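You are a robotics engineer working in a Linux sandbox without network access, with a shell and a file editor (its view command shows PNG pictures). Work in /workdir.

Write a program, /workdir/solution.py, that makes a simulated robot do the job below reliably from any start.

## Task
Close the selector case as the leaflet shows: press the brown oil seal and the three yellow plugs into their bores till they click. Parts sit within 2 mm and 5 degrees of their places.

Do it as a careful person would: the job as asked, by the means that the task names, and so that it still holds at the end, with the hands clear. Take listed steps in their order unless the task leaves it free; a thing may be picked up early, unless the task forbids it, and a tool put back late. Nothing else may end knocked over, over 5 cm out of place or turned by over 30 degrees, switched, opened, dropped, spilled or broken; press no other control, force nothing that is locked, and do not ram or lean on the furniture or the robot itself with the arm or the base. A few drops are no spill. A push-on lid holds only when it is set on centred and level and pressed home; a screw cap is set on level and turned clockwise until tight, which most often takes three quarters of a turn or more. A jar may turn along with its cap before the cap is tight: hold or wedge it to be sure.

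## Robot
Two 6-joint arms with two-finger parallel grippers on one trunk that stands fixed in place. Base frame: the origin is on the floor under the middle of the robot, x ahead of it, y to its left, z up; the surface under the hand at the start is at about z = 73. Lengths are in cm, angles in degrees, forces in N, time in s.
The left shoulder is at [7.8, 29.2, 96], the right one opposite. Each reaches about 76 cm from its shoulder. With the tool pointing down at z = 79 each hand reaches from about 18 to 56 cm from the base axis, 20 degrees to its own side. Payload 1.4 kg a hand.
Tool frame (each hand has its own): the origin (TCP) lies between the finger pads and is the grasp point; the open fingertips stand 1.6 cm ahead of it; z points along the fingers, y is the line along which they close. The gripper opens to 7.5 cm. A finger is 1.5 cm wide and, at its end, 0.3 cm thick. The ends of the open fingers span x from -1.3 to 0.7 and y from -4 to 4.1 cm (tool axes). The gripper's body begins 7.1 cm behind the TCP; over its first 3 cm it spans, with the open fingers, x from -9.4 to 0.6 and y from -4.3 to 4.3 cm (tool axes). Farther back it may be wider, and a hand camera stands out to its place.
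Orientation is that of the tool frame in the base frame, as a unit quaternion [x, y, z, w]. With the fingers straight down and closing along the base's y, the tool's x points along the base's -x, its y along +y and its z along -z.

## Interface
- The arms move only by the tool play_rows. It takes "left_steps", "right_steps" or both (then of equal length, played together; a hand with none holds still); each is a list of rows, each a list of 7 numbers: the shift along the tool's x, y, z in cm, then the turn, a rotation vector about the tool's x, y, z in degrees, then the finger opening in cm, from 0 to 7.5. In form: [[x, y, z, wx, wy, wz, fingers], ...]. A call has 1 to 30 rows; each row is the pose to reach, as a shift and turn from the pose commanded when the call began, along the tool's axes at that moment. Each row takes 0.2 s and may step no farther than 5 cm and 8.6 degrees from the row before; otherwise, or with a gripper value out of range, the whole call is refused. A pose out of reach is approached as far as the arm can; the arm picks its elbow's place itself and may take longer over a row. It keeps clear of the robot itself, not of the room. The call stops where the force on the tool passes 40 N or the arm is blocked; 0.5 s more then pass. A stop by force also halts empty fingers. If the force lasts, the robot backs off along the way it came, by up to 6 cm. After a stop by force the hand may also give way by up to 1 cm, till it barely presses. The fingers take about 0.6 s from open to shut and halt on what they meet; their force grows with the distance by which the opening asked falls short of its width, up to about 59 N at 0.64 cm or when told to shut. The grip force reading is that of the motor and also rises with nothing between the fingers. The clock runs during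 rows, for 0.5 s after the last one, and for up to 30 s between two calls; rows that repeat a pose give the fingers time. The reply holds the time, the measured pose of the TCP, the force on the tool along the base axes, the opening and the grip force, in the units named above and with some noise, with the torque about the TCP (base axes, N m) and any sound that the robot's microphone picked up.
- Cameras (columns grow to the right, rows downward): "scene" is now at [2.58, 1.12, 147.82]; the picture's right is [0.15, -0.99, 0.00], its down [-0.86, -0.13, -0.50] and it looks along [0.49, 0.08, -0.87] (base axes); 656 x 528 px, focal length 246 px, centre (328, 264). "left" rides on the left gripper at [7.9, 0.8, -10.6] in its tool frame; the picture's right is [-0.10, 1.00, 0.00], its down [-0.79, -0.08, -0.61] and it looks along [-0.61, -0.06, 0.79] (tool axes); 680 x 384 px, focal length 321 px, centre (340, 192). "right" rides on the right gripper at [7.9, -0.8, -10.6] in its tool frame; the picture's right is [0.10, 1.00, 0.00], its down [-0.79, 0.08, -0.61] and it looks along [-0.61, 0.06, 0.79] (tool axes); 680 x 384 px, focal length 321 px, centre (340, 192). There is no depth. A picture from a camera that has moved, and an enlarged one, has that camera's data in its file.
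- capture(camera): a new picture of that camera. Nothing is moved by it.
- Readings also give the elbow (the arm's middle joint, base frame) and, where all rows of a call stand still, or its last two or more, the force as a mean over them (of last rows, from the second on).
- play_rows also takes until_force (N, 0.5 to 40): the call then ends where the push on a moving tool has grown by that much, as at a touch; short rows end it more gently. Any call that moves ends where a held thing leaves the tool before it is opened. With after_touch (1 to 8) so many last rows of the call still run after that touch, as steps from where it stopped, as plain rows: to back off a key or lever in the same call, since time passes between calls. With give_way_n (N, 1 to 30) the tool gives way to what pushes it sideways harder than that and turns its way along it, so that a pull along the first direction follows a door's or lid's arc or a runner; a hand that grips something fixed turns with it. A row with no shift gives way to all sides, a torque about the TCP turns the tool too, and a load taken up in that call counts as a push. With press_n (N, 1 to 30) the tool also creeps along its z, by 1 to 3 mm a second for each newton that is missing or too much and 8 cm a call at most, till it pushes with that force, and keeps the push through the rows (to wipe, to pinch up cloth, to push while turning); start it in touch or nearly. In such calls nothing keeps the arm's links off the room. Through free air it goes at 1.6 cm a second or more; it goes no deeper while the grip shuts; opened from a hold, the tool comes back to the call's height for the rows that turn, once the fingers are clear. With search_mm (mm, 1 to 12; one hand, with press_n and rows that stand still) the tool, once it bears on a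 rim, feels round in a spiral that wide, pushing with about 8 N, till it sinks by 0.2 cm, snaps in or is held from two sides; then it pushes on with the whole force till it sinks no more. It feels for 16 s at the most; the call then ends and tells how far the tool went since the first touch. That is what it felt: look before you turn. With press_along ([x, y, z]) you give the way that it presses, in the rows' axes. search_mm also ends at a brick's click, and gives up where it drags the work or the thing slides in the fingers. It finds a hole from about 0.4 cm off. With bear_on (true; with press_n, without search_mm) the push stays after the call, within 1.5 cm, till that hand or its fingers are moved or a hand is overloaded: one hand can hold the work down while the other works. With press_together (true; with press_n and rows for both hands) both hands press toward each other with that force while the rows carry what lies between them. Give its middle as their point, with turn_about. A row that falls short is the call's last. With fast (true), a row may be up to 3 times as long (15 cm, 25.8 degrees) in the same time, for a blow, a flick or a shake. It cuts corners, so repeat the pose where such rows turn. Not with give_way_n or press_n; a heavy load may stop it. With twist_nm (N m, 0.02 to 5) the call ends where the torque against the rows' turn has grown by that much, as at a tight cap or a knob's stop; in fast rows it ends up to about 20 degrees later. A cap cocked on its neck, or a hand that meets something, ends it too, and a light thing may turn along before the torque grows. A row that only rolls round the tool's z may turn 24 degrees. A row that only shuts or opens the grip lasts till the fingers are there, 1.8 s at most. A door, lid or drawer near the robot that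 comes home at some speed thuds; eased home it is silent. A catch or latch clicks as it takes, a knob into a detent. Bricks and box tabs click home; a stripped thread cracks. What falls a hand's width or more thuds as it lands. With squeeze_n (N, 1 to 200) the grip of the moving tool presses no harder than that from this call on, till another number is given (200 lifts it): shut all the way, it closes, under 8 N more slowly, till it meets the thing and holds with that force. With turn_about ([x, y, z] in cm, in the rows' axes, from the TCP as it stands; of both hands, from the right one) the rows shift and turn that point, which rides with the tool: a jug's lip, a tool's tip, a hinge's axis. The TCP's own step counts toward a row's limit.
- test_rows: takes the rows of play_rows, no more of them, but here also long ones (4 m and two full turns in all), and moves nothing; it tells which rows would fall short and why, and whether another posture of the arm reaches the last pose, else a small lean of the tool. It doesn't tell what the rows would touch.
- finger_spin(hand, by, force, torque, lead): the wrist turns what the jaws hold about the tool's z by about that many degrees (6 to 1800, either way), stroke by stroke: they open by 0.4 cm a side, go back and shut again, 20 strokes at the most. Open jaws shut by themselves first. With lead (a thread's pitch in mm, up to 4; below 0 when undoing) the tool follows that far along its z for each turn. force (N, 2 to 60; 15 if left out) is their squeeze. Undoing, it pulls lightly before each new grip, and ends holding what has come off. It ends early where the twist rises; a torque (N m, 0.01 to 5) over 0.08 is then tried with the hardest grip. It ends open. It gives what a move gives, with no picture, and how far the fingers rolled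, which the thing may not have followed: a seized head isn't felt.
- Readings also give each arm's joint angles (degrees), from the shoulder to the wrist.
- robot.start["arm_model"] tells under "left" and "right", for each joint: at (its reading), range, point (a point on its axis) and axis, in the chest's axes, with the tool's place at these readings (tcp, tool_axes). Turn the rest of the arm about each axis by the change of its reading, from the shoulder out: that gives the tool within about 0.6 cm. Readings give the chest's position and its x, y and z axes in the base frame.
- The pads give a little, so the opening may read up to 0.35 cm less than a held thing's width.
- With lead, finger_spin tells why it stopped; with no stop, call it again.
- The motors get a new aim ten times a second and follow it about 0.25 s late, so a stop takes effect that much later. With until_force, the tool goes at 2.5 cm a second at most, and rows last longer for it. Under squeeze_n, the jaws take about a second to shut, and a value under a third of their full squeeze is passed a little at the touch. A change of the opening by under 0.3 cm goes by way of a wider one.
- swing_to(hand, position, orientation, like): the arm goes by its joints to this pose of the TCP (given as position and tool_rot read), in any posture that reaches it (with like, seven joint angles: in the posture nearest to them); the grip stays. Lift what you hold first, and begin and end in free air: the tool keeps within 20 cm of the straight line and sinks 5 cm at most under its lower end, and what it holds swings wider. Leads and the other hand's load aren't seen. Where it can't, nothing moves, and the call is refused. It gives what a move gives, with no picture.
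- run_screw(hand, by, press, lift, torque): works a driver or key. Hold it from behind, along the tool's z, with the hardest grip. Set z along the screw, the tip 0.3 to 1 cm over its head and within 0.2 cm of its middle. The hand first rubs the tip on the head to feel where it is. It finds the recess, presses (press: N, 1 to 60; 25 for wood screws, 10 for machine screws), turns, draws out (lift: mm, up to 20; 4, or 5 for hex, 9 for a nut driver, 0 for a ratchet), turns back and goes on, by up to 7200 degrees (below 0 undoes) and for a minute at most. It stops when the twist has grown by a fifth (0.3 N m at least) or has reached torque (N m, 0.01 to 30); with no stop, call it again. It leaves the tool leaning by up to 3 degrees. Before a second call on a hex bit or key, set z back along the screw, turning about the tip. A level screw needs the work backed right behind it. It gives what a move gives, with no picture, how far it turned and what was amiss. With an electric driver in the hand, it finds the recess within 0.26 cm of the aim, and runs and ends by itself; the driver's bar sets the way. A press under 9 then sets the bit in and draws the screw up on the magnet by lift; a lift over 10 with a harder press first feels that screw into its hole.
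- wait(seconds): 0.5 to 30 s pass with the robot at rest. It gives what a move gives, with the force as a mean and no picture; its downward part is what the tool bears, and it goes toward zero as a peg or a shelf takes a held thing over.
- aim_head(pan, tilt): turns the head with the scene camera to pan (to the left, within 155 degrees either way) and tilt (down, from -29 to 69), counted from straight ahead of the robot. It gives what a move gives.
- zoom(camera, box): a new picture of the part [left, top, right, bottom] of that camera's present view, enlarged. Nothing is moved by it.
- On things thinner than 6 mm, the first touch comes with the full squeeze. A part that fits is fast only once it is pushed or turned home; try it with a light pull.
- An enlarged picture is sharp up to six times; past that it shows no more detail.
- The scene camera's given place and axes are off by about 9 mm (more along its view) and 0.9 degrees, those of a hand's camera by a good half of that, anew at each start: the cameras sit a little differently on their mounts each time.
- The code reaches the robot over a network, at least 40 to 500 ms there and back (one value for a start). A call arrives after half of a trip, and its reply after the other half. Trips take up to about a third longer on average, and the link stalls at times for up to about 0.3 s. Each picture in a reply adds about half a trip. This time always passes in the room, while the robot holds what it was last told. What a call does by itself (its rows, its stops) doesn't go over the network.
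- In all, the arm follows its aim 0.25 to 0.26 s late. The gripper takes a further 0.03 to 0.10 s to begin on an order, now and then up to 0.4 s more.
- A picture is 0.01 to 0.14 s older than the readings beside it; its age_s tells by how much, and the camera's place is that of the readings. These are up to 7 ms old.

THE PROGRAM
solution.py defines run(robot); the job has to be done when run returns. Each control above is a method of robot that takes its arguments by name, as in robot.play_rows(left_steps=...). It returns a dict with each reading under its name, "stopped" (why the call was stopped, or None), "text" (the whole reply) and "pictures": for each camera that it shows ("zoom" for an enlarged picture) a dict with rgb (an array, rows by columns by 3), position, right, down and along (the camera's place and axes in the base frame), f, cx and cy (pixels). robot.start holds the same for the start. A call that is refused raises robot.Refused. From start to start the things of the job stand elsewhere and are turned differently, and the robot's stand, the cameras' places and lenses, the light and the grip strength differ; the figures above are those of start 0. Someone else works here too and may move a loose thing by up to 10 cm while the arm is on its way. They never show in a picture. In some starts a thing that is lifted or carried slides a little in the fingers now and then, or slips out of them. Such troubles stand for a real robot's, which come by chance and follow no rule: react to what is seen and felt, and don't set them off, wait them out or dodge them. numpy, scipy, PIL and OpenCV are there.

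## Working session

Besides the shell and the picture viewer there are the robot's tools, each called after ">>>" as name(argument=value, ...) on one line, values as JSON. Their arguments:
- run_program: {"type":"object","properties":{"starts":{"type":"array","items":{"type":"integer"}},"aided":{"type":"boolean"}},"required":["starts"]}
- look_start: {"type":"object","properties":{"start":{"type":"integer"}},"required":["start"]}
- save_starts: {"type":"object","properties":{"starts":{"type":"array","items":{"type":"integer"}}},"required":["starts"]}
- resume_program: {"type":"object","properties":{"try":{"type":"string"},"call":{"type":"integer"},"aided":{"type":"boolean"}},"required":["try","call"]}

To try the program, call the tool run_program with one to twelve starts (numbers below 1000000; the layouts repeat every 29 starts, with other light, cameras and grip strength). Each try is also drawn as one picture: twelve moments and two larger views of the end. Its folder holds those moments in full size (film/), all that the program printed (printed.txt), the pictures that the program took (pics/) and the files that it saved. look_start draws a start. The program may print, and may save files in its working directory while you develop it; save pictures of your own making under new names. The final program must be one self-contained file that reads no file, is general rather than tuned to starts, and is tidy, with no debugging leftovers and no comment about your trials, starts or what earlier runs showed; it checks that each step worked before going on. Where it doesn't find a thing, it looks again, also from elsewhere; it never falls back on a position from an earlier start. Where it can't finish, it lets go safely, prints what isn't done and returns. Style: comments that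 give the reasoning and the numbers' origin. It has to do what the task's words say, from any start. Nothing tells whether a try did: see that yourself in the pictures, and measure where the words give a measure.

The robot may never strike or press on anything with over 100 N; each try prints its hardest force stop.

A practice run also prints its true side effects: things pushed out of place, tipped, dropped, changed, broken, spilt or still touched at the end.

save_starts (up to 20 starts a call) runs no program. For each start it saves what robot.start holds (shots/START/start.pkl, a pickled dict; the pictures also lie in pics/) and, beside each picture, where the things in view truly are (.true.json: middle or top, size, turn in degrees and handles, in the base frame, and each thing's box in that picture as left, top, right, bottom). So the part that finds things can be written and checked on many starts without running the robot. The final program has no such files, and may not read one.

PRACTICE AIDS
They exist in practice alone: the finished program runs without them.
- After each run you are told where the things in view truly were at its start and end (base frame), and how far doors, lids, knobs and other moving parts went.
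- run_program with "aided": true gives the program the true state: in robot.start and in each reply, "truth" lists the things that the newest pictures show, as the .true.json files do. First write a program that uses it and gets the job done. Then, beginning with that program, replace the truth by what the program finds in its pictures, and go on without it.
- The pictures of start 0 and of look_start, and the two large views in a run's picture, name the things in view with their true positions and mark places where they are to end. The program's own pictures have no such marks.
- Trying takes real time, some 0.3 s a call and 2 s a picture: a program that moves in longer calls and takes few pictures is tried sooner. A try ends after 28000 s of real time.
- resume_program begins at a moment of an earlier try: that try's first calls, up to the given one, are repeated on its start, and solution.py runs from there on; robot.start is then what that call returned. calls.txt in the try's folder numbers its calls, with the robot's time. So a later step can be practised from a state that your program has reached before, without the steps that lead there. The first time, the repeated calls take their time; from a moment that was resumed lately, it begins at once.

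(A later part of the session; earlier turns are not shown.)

View /workdir/pics/z.png

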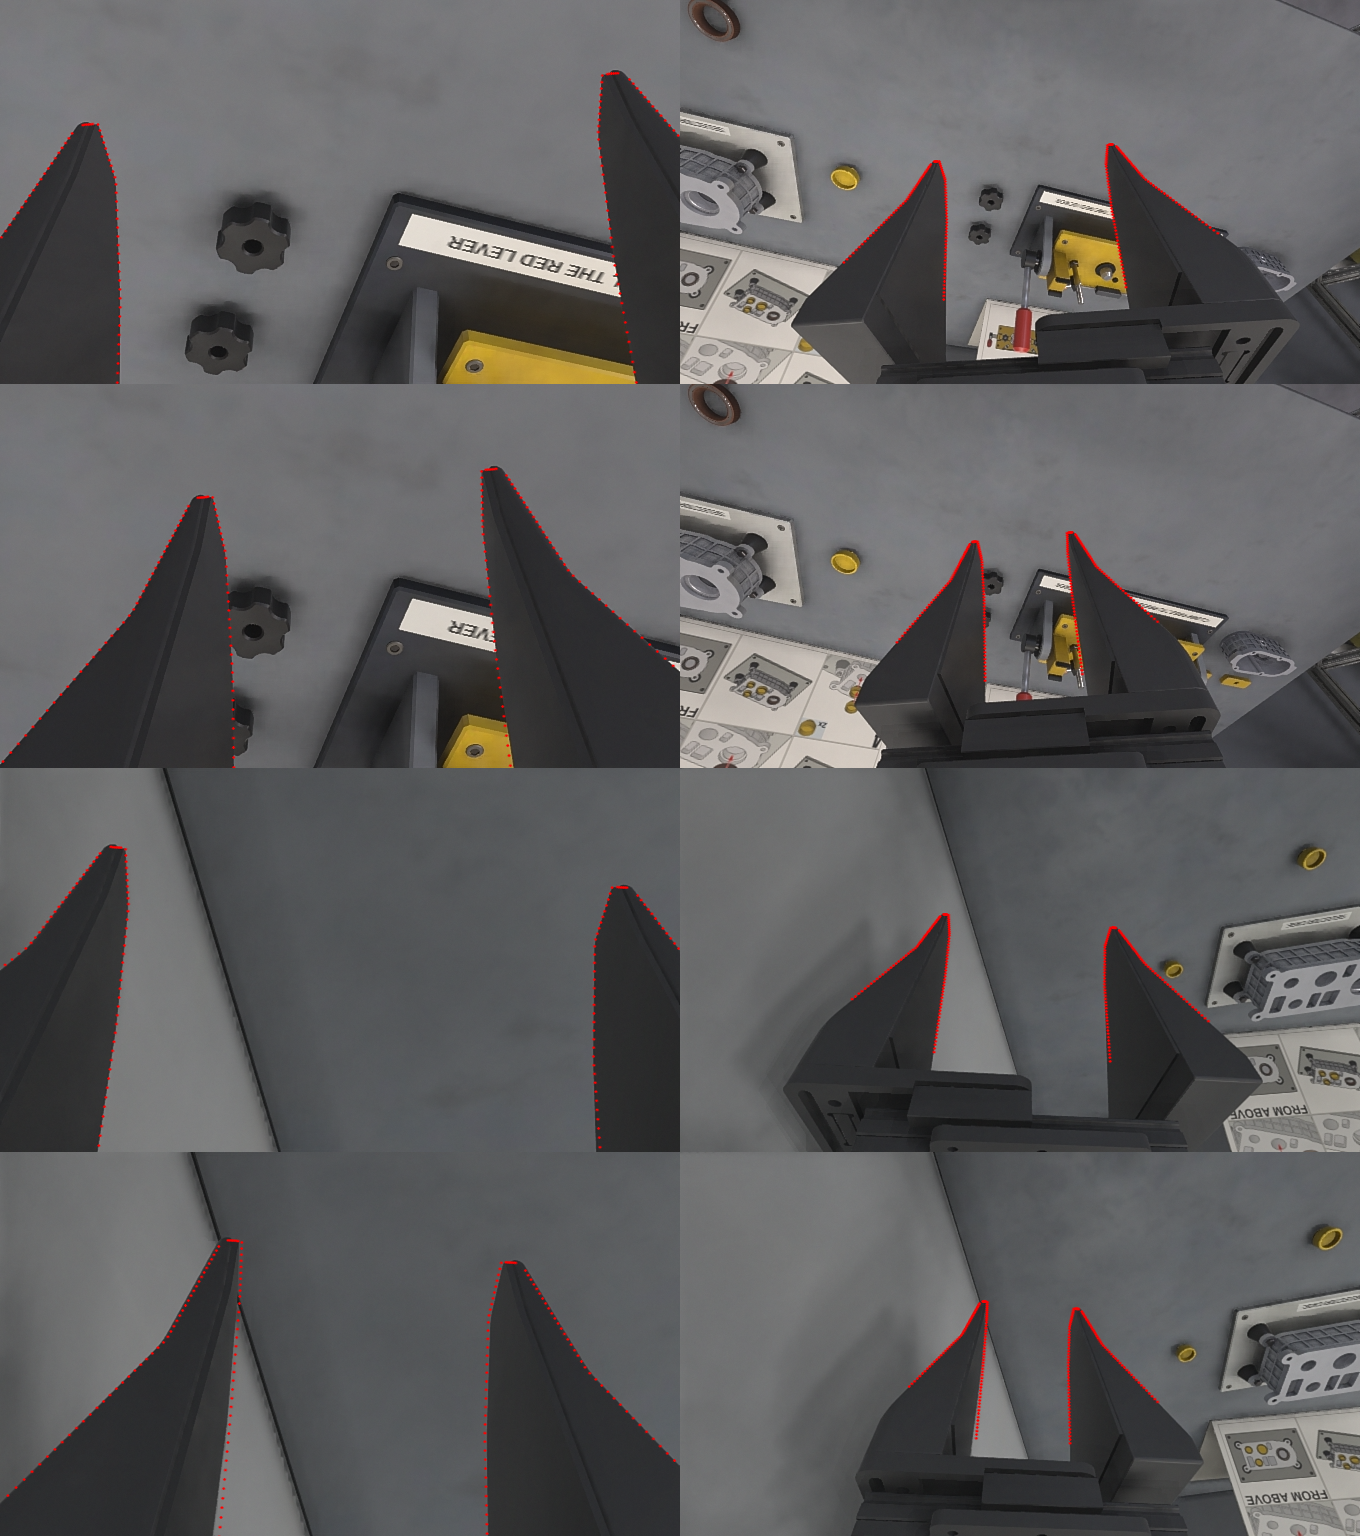

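```bash
cd /workdir; ls; ls dev runs; cat dev/kin.py dev/rob0.py
```

```text
dev
pics
runs
shots
solution.py
start0
dev:
ba.py
ba0.pkl
ba1.pkl
ba2.py
e1.py
e2.py
e3.py
e4.py
fing.py
kin.py
mont.py
parts0.py
pk.py
rob0.py
t1.py
t10.py
t2.py
t3.py
t4.py
t5.py
t6.py
t7.py
t8.py
t9.py
vis0.py

runs:
002_start12
003_start5
004_start0
005_start0
006_start0
007_start0
007_start4
import math
import numpy as np
import cv2
from scipy.optimize import least_squares
from scipy.spatial.transform import Rotation

UP = np.array([0.0, 0.0, 1.0])

def unit(v):
    v = np.asarray(v, float)
    return v / np.linalg.norm(v)

def rot(vec_deg):
    return cv2.Rodrigues(np.radians(np.asarray(vec_deg, float)))[0]

def rotvec(R):
    return np.degrees(Rotation.from_matrix(R).as_rotvec())

def pose(R, p):
    T = np.eye(4)
    T[:3, :3], T[:3, 3] = R, p
    return T

def inv(T):
    return pose(T[:3, :3].T, -T[:3, :3].T @ T[:3, 3])

def apply(T, pts):
    return np.asarray(pts, float) @ T[:3, :3].T + T[:3, 3]

def nearest_rotation(M):
    u, _, vt = np.linalg.svd(np.asarray(M, float))
    return u @ vt

def tool_axes(heading, lean):
    """Fingers lean forward by `lean` from straight down, toward `heading`; they close level."""
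    return rot([0, 0, heading]) @ rot([0, -lean, 0]) @ np.diag([-1.0, 1.0, -1.0])

class Kinematics:
    JOINTS = [0, 1, 3, 4, 5, 6]
    def __init__(self, start, side):
        m = start["arm_model"][side]
        chest = pose(nearest_rotation(np.array(start["chest axes"]).T), start["chest position"])
        self.at = np.array(m["at"])[self.JOINTS]
        self.limits = np.array(m["range"])[self.JOINTS]
        self.points = apply(chest, np.array(m["point"])[self.JOINTS])
        self.axes = np.array([unit(chest[:3, :3] @ m["axis"][j]) for j in self.JOINTS])
        self.tool = chest @ pose(nearest_rotation(np.array(m["tool_axes"]).T), m["tcp"])

    def forward(self, q):
        T, points, axes = np.eye(4), [], []
        for a, p, d in zip(self.axes, self.points, q - self.at):
            points.append(apply(T, p))
            axes.append(T[:3, :3] @ a)
            R = rot(a * d)
            T = T @ pose(R, p - R @ p)
        return T @ self.tool, np.array(points), np.array(axes)

    def solve(self, goal, q=None):
        q = np.array(self.at if q is None else q, float)
        for _ in range(60):
            T, points, axes = self.forward(q)
            err = np.r_[goal[:3, 3] - T[:3, 3], 20 * np.radians(rotvec(goal[:3, :3] @ T[:3, :3].T))]
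            if np.linalg.norm(err) < 0.02:
                return q
            J = np.r_[np.cross(axes, T[:3, 3] - points).T, 20 * axes.T]
            dq = np.degrees(J.T @ np.linalg.solve(J @ J.T + 0.5 * np.eye(6), err))
            q = np.clip(q + dq * min(1, 20 / np.abs(dq).max()), *self.limits.T)
        return None

import pickle, json
class Dev:
    def __init__(self, robot):
        self.robot = robot
        self.state = dict(robot.start)
        self.kin = {s: Kinematics(robot.start, s) for s in ("left", "right")} if "arm_model" in robot.start else None
        self.grip = {s: min(7.5, self.state[s+"_width"]) for s in ("left", "right")}
        self.n = 0
    def take(self, r):
        self.state.update({k: v for k, v in r.items() if k != "pictures"})
        return r
    def T(self, side):
        return pose(Rotation.from_quat(self.state[side + "_tool_rot"]).as_matrix(), self.state[side + "_position"])
    def q(self, side):
        return np.array(self.state[side + "_joint angles"])[Kinematics.JOINTS]
    def play(self, side, rows, **kw):
        return self.take(self.robot.play_rows(**{side + "_steps": [[float(x) for x in r] for r in rows]}, **kw))
    def goto(self, side, goal, step=2.5, hold=0, **kw):
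        D = inv(self.T(side)) @ goal
        d, w = D[:3, 3], rotvec(D[:3, :3])
        n = int(min(30-hold, max(1, math.ceil(np.linalg.norm(d) / step), math.ceil(np.linalg.norm(w) / 6))))
        rows = [[*(d * k / n), *(w * k / n), self.grip[side]] for k in range(1, n + 1)]
        return self.play(side, rows + rows[-1:] * hold, **kw)
    def shift(self, side, v, **kw):
        T = self.T(side); T[:3, 3] += v
        return self.goto(side, T, **kw)
    def swing(self, side, goal):
        return self.take(self.robot.swing_to(hand=side, position=[float(x) for x in goal[:3, 3]], orientation=[float(x) for x in Rotation.from_matrix(goal[:3, :3]).as_quat()]))
    def save(self, name, r):
        p = list(r["pictures"].values())[0]
        pickle.dump((p, {k: v for k, v in self.state.items() if k != 'pictures'}), open(name + ".pkl", "wb"))
        return p
    def zoom(self, cam, box, name):
        return self.save(name, self.robot.zoom(camera=cam, box=[int(b) for b in box]))
    def capture(self, cam, name):
        return self.save(name, self.robot.capture(camera=cam))
def proj(p, P):
    d = np.asarray(P, float) - p["position"]
    z = d @ p["along"]
    return np.stack([p["cx"] + p["f"] * (d @ p["right"]) / z, p["cy"] + p["f"] * (d @ p["down"]) / z], -1)

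class JArm:
    """joint-space commands with a tracked aim"""
    def __init__(self, D, side):
        self.D, self.side, self.K = D, side, D.kin[side]
    def swing(self, goal):
        self.D.swing(self.side, goal)
        self.cmd = goal.copy(); self.qc = self.K.solve(goal, self.D.q(self.side))
    def q(self):
        q0 = self.D.q(self.side); T = self.D.T(self.side)
        F, pts, ax = self.K.forward(q0)
        J = np.cross(ax, F[:3, 3] - pts).T * math.pi / 180
        return q0 + J.T @ np.linalg.solve(J @ J.T + 0.5 * np.eye(3), T[:3, 3] - F[:3, 3])
    def rows(self, qs, **kw):
        rows = []
        for q in qs:
            T = self.K.forward(q)[0]; E = inv(self.cmd) @ T
            rows.append([*E[:3, 3], *rotvec(E[:3, :3]), self.D.grip[self.side]])
        r = self.D.play(self.side, rows, **kw)
        self.cmd, self.qc = T, np.array(q)
        return r
```

```bash
cd /workdir/dev; cat vis0.py parts0.py ba.py fing.py
```

```text
from kin import *
import pickle
from scipy.ndimage import map_coordinates

class View:
    def __init__(self, p):
        self.rgb = np.asarray(p["rgb"])
        self.f, self.c = float(p["f"]), np.array([p["cx"], p["cy"]], float) - 0.5
        self.T = pose(nearest_rotation(np.array([p["right"], p["down"], p["along"]]).T), p["position"])
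        self.grey = cv2.cvtColor(self.rgb, cv2.COLOR_RGB2GRAY).astype(np.float32)
    def project(self, P):
        return self.c + self.f * P[..., :2] / P[..., 2:]

def circle(x, y, z, r, a0=0, a1=360, ds=0.12):
    n = max(8, int(math.radians(a1 - a0) * r / ds))
    a = np.radians(a0 + (np.arange(n) + .5) / n * (a1 - a0))
    return np.c_[x + r * np.cos(a), y + r * np.sin(a), np.full(n, z)], np.c_[-np.sin(a), np.cos(a), np.zeros(n)]

def line(a, b, ds=0.12, n=None):
    a, b = np.array(a, float), np.array(b, float)
    n = n or max(2, int(np.linalg.norm(b - a) / ds))
    return a + ((np.arange(n) + .5) / n)[:, None] * (b - a), np.tile(unit(b - a), (n, 1))

def normals(view, T, P, t):
    uv = view.project(apply(T, P))
    d = view.project(apply(T, P + 0.01 * t)) - uv
    d /= np.linalg.norm(d, axis=1)[:, None]
    return uv, np.c_[d[:, 1], -d[:, 0]]

def find_edges(img, uv, n, reach, near=0.6):
    s = np.arange(-reach - 1, reach + 1.01, 0.5)
    t = np.c_[-n[:, 1], n[:, 0]]
    prof = 0
    for k in (-1.5, 0, 1.5):
        q = uv[:, None] + s[None, :, None] * n[:, None] + k * t[:, None]
        prof = prof + map_coordinates(img, [q[..., 1], q[..., 0]], order=1, mode="nearest") / 3
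    g = np.abs(prof[:, 3:] + prof[:, 2:-1] - prof[:, 1:-2] - prof[:, :-3]) / 2
    s = (s[1:-2] + s[2:-1]) / 2
    peak = (g[:, 1:-1] >= g[:, :-2]) & (g[:, 1:-1] >= g[:, 2:])
    sc = np.where(peak, np.sqrt(g[:, 1:-1]) * np.exp(-0.5 * (s[1:-1] / (near * reach)) ** 2), 0)
    k = sc.argmax(1) + 1
    i = np.arange(len(k))
    a, b, c = g[i, k - 1], g[i, k], g[i, k + 1]
    off = s[k] + 0.25 * (a - c) / np.minimum(a - 2 * b + c, -1e-6)
    h, w = img.shape
    ok = (uv[:, 0] > reach) & (uv[:, 0] < w - reach) & (uv[:, 1] > reach) & (uv[:, 1] < h - reach) & (sc.max(1) > 0)
    return off, np.where(ok, b, 0)

def moved(T, x):
    return T @ pose(rot(x[3:]), x[:3])

def fit(view, T, P, t, reaches=(12, 8, 5, 3, 2), thr=2.5):
    img = cv2.GaussianBlur(view.grey, (0, 0), 0.8)
    for reach in reaches:
        uv, n = normals(view, T, P, t)
        off, st = find_edges(img, uv, n, reach)
        ok = st > thr
        tgt = uv + off[:, None] * n
        res = lambda x: np.sum((view.project(apply(moved(T, x), P[ok])) - tgt[ok]) * n[ok], 1)
        r = least_squares(res, np.zeros(6), loss="cauchy", f_scale=max(0.4, reach / 6))
        T = moved(T, r.x)
    return T, np.mean(np.abs(r.fun) < 0.7) * ok.mean(), np.median(np.abs(r.fun))

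def draw(view, T, P, name=None, scale=2, col=(255, 0, 0), im=None):
    if im is None: im = cv2.resize(view.rgb, None, fx=scale, fy=scale, interpolation=cv2.INTER_CUBIC)
    for u in (view.project(apply(T, P)) + .5) * scale - .5:
        if np.all(np.abs(u) < 1e4): cv2.circle(im, (int(round(u[0] * 16)), int(round(u[1] * 16))), 12, col, -1, cv2.LINE_AA, 4)
    if name: cv2.imwrite(name, im[..., ::-1])
    return im
from vis0 import *
# ring: radius, z, arc (all / near / far), channel (0 brightness, 1 tint), sign of the step outward
SHAPES = {
 "seal": dict(R=2.0, H=1.2, wall=(-0.08, -1.0), rings=[[1.85, 0.0, "all", 1, 1], [1.62, 0.0, "all", 1, -1], [1.92, 0.0, "far", 1, -1], [2.0, -0.08, "near", 0, -1], [2.0, -1.0, "near", 1, -1]]),
 "narrow": dict(R=1.25, H=1.7, wall=(-0.08, -0.95), rings=[[1.03, 0.0, "back", 0, 1], [1.18, 0.0, "far", 1, -1], [1.25, -0.08, "near", 0, -1], [1.25, -0.95, "near", 1, -1]]),
 "wide": dict(R=1.7, H=1.7, wall=(-0.08, -0.95), rings=[[1.48, 0.0, "back", 0, 1], [1.63, 0.0, "far", 1, -1], [1.7, -0.08, "near", 0, -1], [1.7, -0.95, "near", 1, -1]]),
}
ARCS = dict(all=(0, 360), near=(-70, 70), far=(125, 235), back=(80, 280))

def tint(view, kind):
    rgb = view.rgb.astype(np.float32)
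    s = rgb[::4, ::4].reshape(-1, 3)
    g = np.median(s / (s.mean(1, keepdims=True) + 1), 0)
    rgb = rgb / g
    if kind == "seal":
        return rgb[..., 0] - 0.5 * (rgb[..., 1] + rgb[..., 2]), rgb.mean(2)
    return 0.5 * (rgb[..., 0] + rgb[..., 1]) - rgb[..., 2], rgb.mean(2)

def facing(centre, axis):
    x = -centre - axis * (-centre @ axis)
    x = unit(x)
    return pose(np.c_[x, np.cross(axis, x), axis], centre)

def part_edges(shape, T, n=48):
    P, t, ch, sg = [], [], [], []
    for r, z, arc, c, s in shape["rings"]:
        a0, a1 = ARCS[arc]; m = int(n * (a1 - a0) / 180)
        a = np.radians(np.linspace(a0, a1, m, endpoint=False) + (a1 - a0) / m / 2)
        P.append(np.c_[r * np.cos(a), r * np.sin(a), np.full(m, z)]); t.append(np.c_[-np.sin(a), np.cos(a), np.zeros(m)])
        ch += [c] * m; sg += [s] * m
    eye = inv(T)[:3, 3]; R = shape["R"]
    a = math.acos(min(1, R / eye[0]))
    for s in (-1, 1):
        m = 16
        z = np.linspace(shape["wall"][0] - .1, shape["wall"][1] + .1, m)
        P.append(np.c_[np.full(m, R * math.cos(a)), np.full(m, s * R * math.sin(a)), z]); t.append(np.tile([0, 0, s], (m, 1)))
        ch += [1] * m; sg += [-1] * m
    return np.vstack(P), np.vstack(t), np.array(ch), np.array(sg)

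def signed_edges(img, uv, n, sign, reach, near=0.8):
    s = np.arange(-reach - 1, reach + 1.01, 0.5)
    t = np.c_[-n[:, 1], n[:, 0]]
    prof = 0
    for k in (-1.5, 0, 1.5):
        q = uv[:, None] + s[None, :, None] * n[:, None] + k * t[:, None]
        prof = prof + map_coordinates(img, [q[..., 1], q[..., 0]], order=1, mode="nearest") / 3
    g = (prof[:, 3:] + prof[:, 2:-1] - prof[:, 1:-2] - prof[:, :-3]) / 2
    g = np.maximum(g * sign[:, None], 0)
    s = (s[1:-2] + s[2:-1]) / 2
    peak = (g[:, 1:-1] >= g[:, :-2]) & (g[:, 1:-1] >= g[:, 2:])
    sc = np.where(peak, g[:, 1:-1] * np.exp(-0.5 * (s[1:-1] / (near * reach)) ** 2), 0)
    k = sc.argmax(1) + 1
    i = np.arange(len(k))
    a, b, c = g[i, k - 1], g[i, k], g[i, k + 1]
    off = s[k] + 0.25 * (a - c) / np.minimum(a - 2 * b + c, -1e-6)
    h, w = img.shape
    ok = (uv[:, 0] > 2) & (uv[:, 0] < w - 3) & (uv[:, 1] > 2) & (uv[:, 1] < h - 3) & (sc.max(1) > 0)
    return off, np.where(ok, b, 0)

def part_obs(view, imgs, shape, T, reach):
    P, t, ch, sg = part_edges(shape, T)
    uv, n = normals(view, T, P, t); n = -n
    off, st = np.zeros(len(P)), np.zeros(len(P))
    for c in (0, 1):
        m = ch == c
        off[m], st[m] = signed_edges(imgs[c], uv[m], n[m], sg[m], reach)
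    return P, uv + off[:, None] * n, n, st > 0.8

def fit_part(view, kind, T, shape=None, reaches=(12, 8, 5, 3, 2)):
    shape = shape or SHAPES[kind]
    c, g = tint(view, kind)
    imgs = [cv2.GaussianBlur(g, (0, 0), 0.8), cv2.GaussianBlur(c, (0, 0), 0.8)]
    for k, reach in enumerate(reaches):
        P, tg, n, ok = part_obs(view, imgs, shape, T, reach)
        res = lambda x: np.r_[np.sum((view.project(apply(moved(T, np.r_[x, 0]), P[ok])) - tg[ok]) * n[ok], 1), 0.3 * x[3:]]
        r = least_squares(res, np.zeros(5), loss="cauchy", f_scale=max(0.4, reach / 5))
        T = moved(T, np.r_[r.x, 0]); T = facing(T[:3, 3], T[:3, 2])
    return T, np.sum(np.abs(r.fun[:-2]) < 1) / len(P), np.median(np.abs(r.fun))

def blob_guess(view, kind, up):
    c, g = tint(view, kind)
    m = (cv2.GaussianBlur(c / (g + 10), (0, 0), 1.5) > (0.17 if kind == "seal" else 0.4)).astype(np.uint8)
    m = cv2.morphologyEx(m, cv2.MORPH_CLOSE, np.ones((15, 15), np.uint8))
    n, lab, st, cen = cv2.connectedComponentsWithStats(m)
    k = 1 + st[1:, 4].argmax()
    pts = np.argwhere(lab == k)[:, ::-1]
    rays = np.c_[(pts - view.c) / view.f, np.ones(len(pts))]; rays /= np.linalg.norm(rays, axis=1)[:, None]
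    mid = unit(rays.mean(0)); side = unit(np.cross(up, mid)); vert = np.cross(mid, side)
    a, b = rays @ side, rays @ vert
    sh = SHAPES[kind]; dist = 2 * sh["R"] / (a.max() - a.min())
    top = b.max() - (sh["R"] - .05) * abs(up @ mid) / dist
    return facing(unit(mid + side * (a.max() + a.min()) / 2 + vert * top) * dist, up)

if __name__ == "__main__":
    R='../runs/004_start0/'
    i=0
    for kind,nm in (("seal","oil "),("narrow","narr")):
        for k in range(4):
            v=View(pickle.load(open(R+f'P_{nm}_{k}.pkl','rb'))[0])
            up=v.T[:3,:3].T@UP
            T0=blob_guess(v,kind,up)
            T,q,e=fit_part(v,kind,T0)
            W=v.T@T
            print(kind,k,'%.2f %.2f'%(q,e),T0[:3,3].round(2),T[:3,3].round(2),W[:3,3].round(2),np.degrees(W[:2,2]).round(1))
            draw(v,T,part_edges(SHAPES[kind],T)[0],f'/tmp/p{i}.png',1); i+=1
from vis0 import *
# first guess read from the rectified picture
a=math.radians(0.85); Rm=np.array([[math.cos(a),math.sin(a)],[-math.sin(a),math.cos(a)]])
def m(u,v): return Rm@np.array([(u-650)/50,(285-v)/50])
M={}
for k,(u,v,r) in dict(seal=(401,284,99),wide=(696,377,64.5),n1=(821,179,45),n2=(912,384,45),l1=(250,109,16.5),l2=(1045,97,16.5),l3=(255,463,16.5),l4=(1051,470,16.5)).items():
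    M[k]=[*m(u,v),r/50]
for k,(u0,v0,u1,v1) in dict(p1=(556,124,656,261),p2=(674,122,740,259),p3=(905,118,985,275),p4=(540,370,599,473)).items():
    A=m(u0,v0);B=m(u1,v1); M[k]=[A[0],B[0],B[1],A[1]]
M['lug']=[0.87]; M['far']=[m(700,73)[1]]; M['near']=[m(700,503)[1]]; M['right']=[m(1030,300)[0]]; M['left']=[-4.97,0.07,4.1]
M['plate']=[-11.9,11.9,-7.5,7.5,-7.3]; M['screw']=[10.85,6.5,0.42,-7.2]
def build(M):
    L=[]
    for k in ('seal','wide','n1','n2','l1','l2','l3','l4'):
        x,y,r=M[k]; n=dict(seal=100,wide=70,n1=50,n2=50).get(k,20)
        L.append(circle(x,y,0,r,ds=2*math.pi*r/(n+.5)))
    for k,a0 in (('l1',30),('l2',-60),('l3',140),('l4',-130)):
        L.append(circle(M[k][0],M[k][1],0,M['lug'][0],a0,a0+190,ds=math.radians(190)*M['lug'][0]/25.5))
    for k in ('p1','p2','p3','p4'):
        x0,x1,y0,y1=M[k]; c=.35
        L+=[line((x0+c,y0,0),(x1-c,y0,0),n=8),line((x1,y0+c,0),(x1,y1-c,0),n=16),line((x1-c,y1,0),(x0+c,y1,0),n=8),line((x0,y1-c,0),(x0,y0+c,0),n=16)]
    L+=[line((-3.2,M['near'][0],0),(6,M['near'][0],0),n=60),line((6,M['far'][0],0),(-3.2,M['far'][0],0),n=60),line((M['right'][0],-2.5,0),(M['right'][0],2.4,0),n=30)]
    x,y,r=M['left']; L.append(circle(x,y,0,r,150,210,ds=math.radians(60)*r/30.5))
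    x,y,r,z=M['screw']
    for sx in (-1,1):
        for sy in (-1,1): L.append(circle(M['off'][0]+sx*x,M['off'][1]+sy*y,z,r,ds=2*math.pi*r/16.5))
    return np.vstack([l[0] for l in L]),np.vstack([l[1] for l in L])
M['off']=[0,0]; del M['plate']
if __name__=='__main__':
    P,t=build(M)
    s=1.056; 
    def mp(tile,u,v): return (u*s*680*3/2000-680*(tile%3), v*s*680*3/2000-528*(tile//3))
    cor={'z0':(1,dict(l4=(680,79),l3=(1128,247),n2=(755,163),wide=(877,211),seal=(1013,313),l2=(645,293))),
         'z1':(3,dict(l4=(65,609),n2=(142,675),wide=(259,710),seal=(389,784),l2=(57,780))),
         'z2':(5,dict(n1=(1387,556),wide=(1527,617),seal=(1507,788),l3=(1610,845))),
         'z3':(7,dict(l3=(1161,1064),l1=(1243,1255),seal=(1118,1209),wide=(935,1250),n2=(834,1301))),
         'z4':(9,dict(l4=(20,1613),n2=(126,1669),wide=(262,1697),seal=(412,1748),l3=(534,1720),l1=(447,1803),l2=(62,1743))),
         'v0':(0,dict(l4=(187,40),l3=(414,130),n2=(225,83),wide=(287,108),seal=(356,160),l2=(168,148),l1=(374,212))),
         'v3':(6,dict(l3=(445,1033),l1=(483,1131),seal=(420,1105),wide=(328,1125),n2=(277,1151),l2=(290,1218))),
         's1':(11,dict(l1=(1444,1562),l2=(1747,1617),l3=(1413,1672),l4=(1729,1738),seal=(1485,1628),wide=(1593,1679)))}
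    V=[];ims=[]
    for k,(tile,c) in cor.items():
        v=View(pickle.load(open(f'../runs/003_start5/{k}.pkl','rb'))[0])
        ob=np.array([[*M[n][:2],0] for n in c]); im=np.array([mp(tile,*u) for u in c.values()])
        K=np.array([[v.f,0,v.c[0]],[0,v.f,v.c[1]],[0,0,1]])
        _,rv,tv=cv2.solvePnP(ob,im,K,None,flags=cv2.SOLVEPNP_IPPE)
        T=pose(cv2.Rodrigues(rv)[0],tv.ravel())
        top=P[:,2]==0
        T,q,e=fit(v,T,P[top],t[top],(6,4,3,2))
        W=v.T@T
        print(k,q,e,W[:3,3].round(2),rotvec(W[:3,:3]@rot([0,0,135])).round(2))
        V.append([v,T]); draw(v,T,P,f'/tmp/{k}.png',1)
    pickle.dump((V,M),open('ba0.pkl','wb'))
from parts0 import *
np.set_printoptions(linewidth=200,suppress=True,precision=3)
R='../runs/004_start0/'
def finger(m,w):
    # m: tip back x, knee x,z, far x,z ; outer y,z * 4
    pad=[(0.65,0,1.6),(m[0],0,1.6),(m[1],0,m[2]),(m[3],0,-3.0)]
    out=[(0.65,m[4],1.4),(0.65,m[5],m[6]),(0.65,m[7],-4.0)]
    P=[];t=[]
    for s in (-1,1):
        segs=[line(pad[0],pad[1],n=10),line(pad[1],pad[2],n=14),line(pad[2],pad[3],n=24),line(out[1],out[0],n=20),line(out[2],out[1],n=24),line((0.65,0.22,m[8]),(0.65,0.04,m[8]),n=6)]
        for p,d in segs:
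            p=p+[0,w/2,0]
            P.append(p*[1,s,1]); t.append(d*[1,s,1]*s)
    return np.vstack(P),np.vstack(t)
m=np.array([-0.42,-1.7,0.3,-4.2,0.33,0.95,-0.5,3.0,1.65])
V=[]
def add(p,st,side,w,key):
    v=View(p); tool=pose(Rotation.from_quat(st[side+'_tool_rot']).as_matrix(),st[side+'_position'])
    V.append([v,inv(v.T)@tool,w,key,cv2.GaussianBlur(v.grey,(0,0),0.8)])
for side in ('left','right'):
    for g in (7.5,4.0):
        for nm in 'fF': add(*pickle.load(open(R+f'{nm}_{side}_{g}.pkl','rb')),side,g,side)
X={'left':np.array([0,0,0,0,0,0.]),'right':np.array([0,0.0,0,0,0,0.])}
nom={k:[v[1] for v in V if v[3]==k][0] for k in X}
# coarse: grid over mount shifts
for k in X:
    v,_,w,_,img=[v for v in V if v[3]==k][1]
    gx,gy=cv2.Sobel(cv2.GaussianBlur(img,(0,0),1),cv2.CV_32F,1,0),cv2.Sobel(cv2.GaussianBlur(img,(0,0),1),cv2.CV_32F,0,1)
    P,t=finger(m,w); best=[]
    for d in np.mgrid[-.8:.81:.1,-.8:.81:.1,-.8:.81:.1].reshape(3,-1).T:
        uv,n=normals(v,moved(nom[k],np.r_[d,0,0,0]),P,t); i=np.clip(uv.round().astype(int),0,[679,383])
        g=gx[i[:,1],i[:,0]]*n[:,0]+gy[i[:,1],i[:,0]]*n[:,1]
        best.append((np.abs(np.tanh(g/30).sum()),np.tanh(g/30).sum(),*d))
    print(max(best)); X[k][:3]=max(best)[2:]; sign=np.sign(max(best)[1])
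for reach in (8,5,3,2,2):
    obs=[]
    for v,_,w,k,img in V:
        P,t=finger(m,w); uv,n=normals(v,moved(nom[k],X[k]),P,t)
        off,st=signed_edges(img,uv,n,np.full(len(P),sign),reach); ok=st>1.5
        obs.append((ok,(uv+off[:,None]*n)[ok],n[ok]))
    def res(x):
        xs={'left':x[9:15],'right':x[15:]}; Rr=[]
        for (v,_,w,k,_),(ok,tg,n) in zip(V,obs):
            Rr.append(np.sum((v.project(apply(moved(nom[k],xs[k]),finger(x[:9],w)[0][ok]))-tg)*n,1))
        return np.concatenate(Rr+[x[12:15]*2,x[18:]*2])
    r=least_squares(res,np.r_[m,X['left'],X['right']],loss='cauchy',f_scale=max(.4,reach/5))
    m=r.x[:9]; X={'left':r.x[9:15],'right':r.x[15:]}; print(np.median(abs(r.fun)),m,X)
for i,(v,_,w,k,_) in enumerate(V): draw(v,moved(nom[k],X[k]),finger(m,w)[0],f'/tmp/f{i}.png',1)
```

View /workdir/start0/pics/000_scene.png

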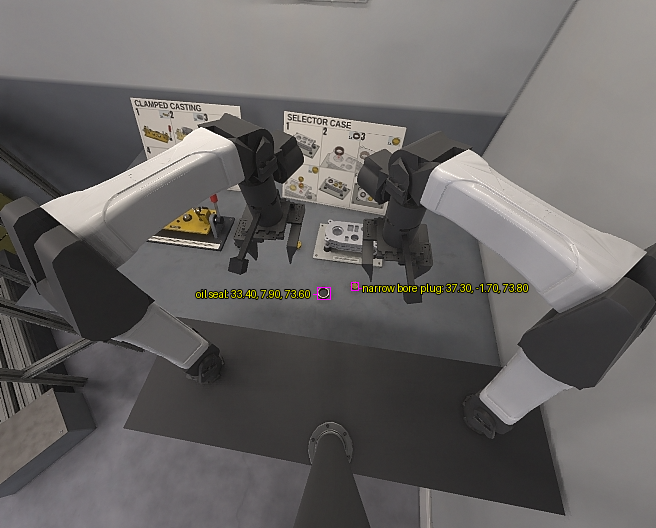

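```bash
cd /workdir/dev; cat pk.py mont.py e2.py e3.py; ls ../runs/004_start0 | head -100; ls ../runs/003_start5 ../runs/002_start12; python pk.py ../pics/z.png 3 ../runs/004_start0/s0.pkl ../runs/004_start0/s1.pkl ../runs/004_start0/s2.pkl ../runs/004_start0/st_000.pkl ../runs/004_start0/p_narr_0.pkl ../runs/004_start0/p_narr_3.pkl "../runs/004_start0/p_oil _0.pkl" "../runs/004_start0/p_oil _3.pkl" "../runs/004_start0/P_oil _3.pkl"
```

```text
import sys,pickle,os
from PIL import Image
out,cols=sys.argv[1],int(sys.argv[2]); fs=sys.argv[3:]
ims=[Image.fromarray(pickle.load(open(f,'rb'))[0]['rgb']) for f in fs]
w=max(i.width for i in ims);h=max(i.height for i in ims)
W=Image.new('RGB',(w*cols,h*((len(ims)+cols-1)//cols)))
for k,i in enumerate(ims): W.paste(i,(w*(k%cols),h*(k//cols)))
W.save(out)
import sys
from PIL import Image
out,cols=sys.argv[1],int(sys.argv[2]); fs=sys.argv[3:]
ims=[Image.open(f).convert('RGB') for f in fs]
w=max(i.width for i in ims);h=max(i.height for i in ims)
W=Image.new('RGB',(w*cols,h*((len(ims)+cols-1)//cols)))
for k,i in enumerate(ims): W.paste(i,(w*(k%cols),h*(k//cols)))
if W.width>2000: W=W.resize((2000,W.height*2000//W.width),Image.LANCZOS)
W.save(out)

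def run(robot):
    D = Dev(robot)
    tr = {t["name"]: np.array(t["centre"]) for t in robot.start["truth"]}
    tr["narrow bore plug"] = np.array([37.3, -1.7, 73.8])
    D.swing("left", pose(tool_axes(20, 0), [26, 38, 100]))
    D.swing("right", pose(tool_axes(-20, 0), [26, -38, 100]))
    p = D.capture("scene", "s0")
    D.zoom("scene", [164, 100, 492, 364], "s1")
    u, v = proj(p, [52.5, 2, 78])
    D.zoom("scene", [u - 55, v - 44, u + 55, v + 44], "s2")
    for side in ("left", "right"):
        for g in (7.5, 4.0, 0.0):
            D.grip[side] = g
            D.play(side, [[0] * 6 + [g]] * 5)
            D.zoom(side, [227, 120, 453, 248], f"f_{side}_{g}")
            D.capture(side, f"F_{side}_{g}")
        D.grip[side] = 7.5
        D.play(side, [[0] * 6 + [7.5]] * 5)
    for side, name in (("left", "oil seal"), ("left", "wide bore plug"), ("right", "narrow bore plug")):
        P = tr[name]
        h = math.degrees(math.atan2(P[1] - (30 if side == "left" else -30), P[0] - 6))
        for k, (lean, dz, back) in enumerate(((28, 12, 6), (10, 5, 1), (28, 4, 1), (40, 4.5, 0))):
            R = tool_axes(h, lean)
            goal = pose(R, P + [0, 0, dz] - back * rot([0, 0, h])[:, 0])
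            if D.kin[side].solve(goal) is None: continue
            if k == 0: D.swing(side, goal)
            else: D.goto(side, goal)
            p = D.capture(side, f"p_{name[:4]}_{k}")
            u, v = proj(p, P)
            v = max(v, 48)
            D.zoom(side, [u - 85, v - 48, u + 85, v + 48], f"P_{name[:4]}_{k}")
        D.shift(side, [0, 0, 14])
        if name != "oil seal": D.swing(side, pose(tool_axes(0, 0), [26, 38 if side == "left" else -38, 100]))
    side = "right"
    goal = pose(tool_axes(33, 28), [50.5, 0.5, 85.5])
    D.swing(side, pose(goal[:3, :3], goal[:3, 3] + [-2, -1, 6]))
    D.grip[side] = 3.4
    D.goto(side, goal)
    log = []
    def step(v, tag, pic=True):
        R = goal[:3, :3]
        r = D.play(side, [[*(R.T @ np.array(v, float)), 0, 0, 0, 3.4]])
        print(tag, v, r["time"], r["right_position"], r["right_joint angles"], r["right_ft_force"])
        if pic: D.zoom(side, [113, 20, 567, 276], f"st_{len(log):03d}"); log.append(v)
    for k in range(4):
        r = D.take(robot.wait(seconds=1)); print("wait", r["time"], r["right_position"], r["right_joint angles"], r["right_ft_force"])
    for ax in range(3):
        e = np.eye(3)[ax]
        for s in [1] * 5 + [-1] * 10 + [1] * 5:
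            step((0.2 * s * e).tolist(), "step")
    for k in range(4):
        r = D.take(robot.wait(seconds=2)); print("wait", r["time"], r["right_position"], r["right_joint angles"], r["right_ft_force"])
    D.shift(side, [0, 0, 8])

def run(robot):
    np.set_printoptions(linewidth=200, suppress=True, precision=2)
    D = Dev(robot); side = "right"
    D.swing("left", pose(tool_axes(0, 0), [26, 34, 100]))
    A = JArm(D, side)
    A.swing(pose(tool_axes(20, 28), [54, -12, 90]))
    q0 = A.qc.copy(); log = []
    def rec(tag):
        q = A.q(); log.append((tag, A.qc.copy(), q, dict(D.state)))
        print(tag, "cmd", A.qc - q0, "q", q - q0, "e", A.qc - q)
    rec("start"); D.take(robot.wait(seconds=1)); rec("start"); D.take(robot.wait(seconds=1)); rec("start")
    for j, (st, n) in enumerate(((0.08, 14), (0.2, 18), (0.15, 18), (0.2, 16), (0.2, 14), (0.3, 10))):
        for s in [1] * n + [-1] * 2 * n + [1] * n:
            A.rows([A.qc + s * st * np.eye(6)[j]]); rec(f"ramp{j}")
    delta = np.array([0.45, 2.2, 1.25, 1.55, 1.0, 1.0])
    rng = np.random.default_rng(0)
    for k in range(16):
        g = q0 + rng.uniform(-2, 2, 6)
        A.rows([g]); rec("goal")
        n = 12 if k < 8 else 24
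        amp = np.linspace(2.0, 0.5, n)
        A.rows([g + a * delta * (-1) ** i for i, a in enumerate(amp)] + [g]); rec(f"dith{n}")
    pickle.dump(log, open("log.pkl", "wb"))
F_left_0.0.pkl
F_left_4.0.pkl
F_left_7.5.pkl
F_right_0.0.pkl
F_right_4.0.pkl
F_right_7.5.pkl
P_narr_0.pkl
P_narr_1.pkl
P_narr_2.pkl
P_narr_3.pkl
P_oil _0.pkl
P_oil _1.pkl
P_oil _2.pkl
P_oil _3.pkl
P_wide_0.pkl
P_wide_1.pkl
P_wide_2.pkl
P_wide_3.pkl
calls.txt
f_left_0.0.pkl
f_left_4.0.pkl
f_left_7.5.pkl
f_right_0.0.pkl
f_right_4.0.pkl
f_right_7.5.pkl
film
film.png
p_narr_0.pkl
p_narr_1.pkl
p_narr_2.pkl
p_narr_3.pkl
p_oil _0.pkl
p_oil _1.pkl
p_oil _2.pkl
p_oil _3.pkl
p_wide_0.pkl
p_wide_1.pkl
p_wide_2.pkl
p_wide_3.pkl
pics
printed.txt
s0.pkl
s1.pkl
s2.pkl
solution.py
st_000.pkl
st_001.pkl
st_002.pkl
st_003.pkl
st_004.pkl
st_005.pkl
st_006.pkl
st_007.pkl
st_008.pkl
st_009.pkl
st_010.pkl
st_011.pkl
st_012.pkl
st_013.pkl
st_014.pkl
st_015.pkl
st_016.pkl
st_017.pkl
st_018.pkl
st_019.pkl
st_020.pkl
st_021.pkl
st_022.pkl
st_023.pkl
st_024.pkl
st_025.pkl
st_026.pkl
st_027.pkl
st_028.pkl
st_029.pkl
st_030.pkl
st_031.pkl
st_032.pkl
st_033.pkl
st_034.pkl
st_035.pkl
st_036.pkl
st_037.pkl
st_038.pkl
st_039.pkl
st_040.pkl
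st_041.pkl
st_042.pkl
st_043.pkl
st_044.pkl
st_045.pkl
st_046.pkl
st_047.pkl
st_048.pkl
st_049.pkl
st_050.pkl
st_051.pkl
st_052.pkl
st_053.pkl
st_054.pkl
../runs/002_start12:
calls.txt
film
film.png
pics
printed.txt
solution.py

../runs/003_start5:
calls.txt
film
film.png
pics
printed.txt
s0.pkl
s1.pkl
solution.py
v0.pkl
v1.pkl
v2.pkl
v3.pkl
v4.pkl
z0.pkl
z1.pkl
z2.pkl
z3.pkl
z4.pkl
```

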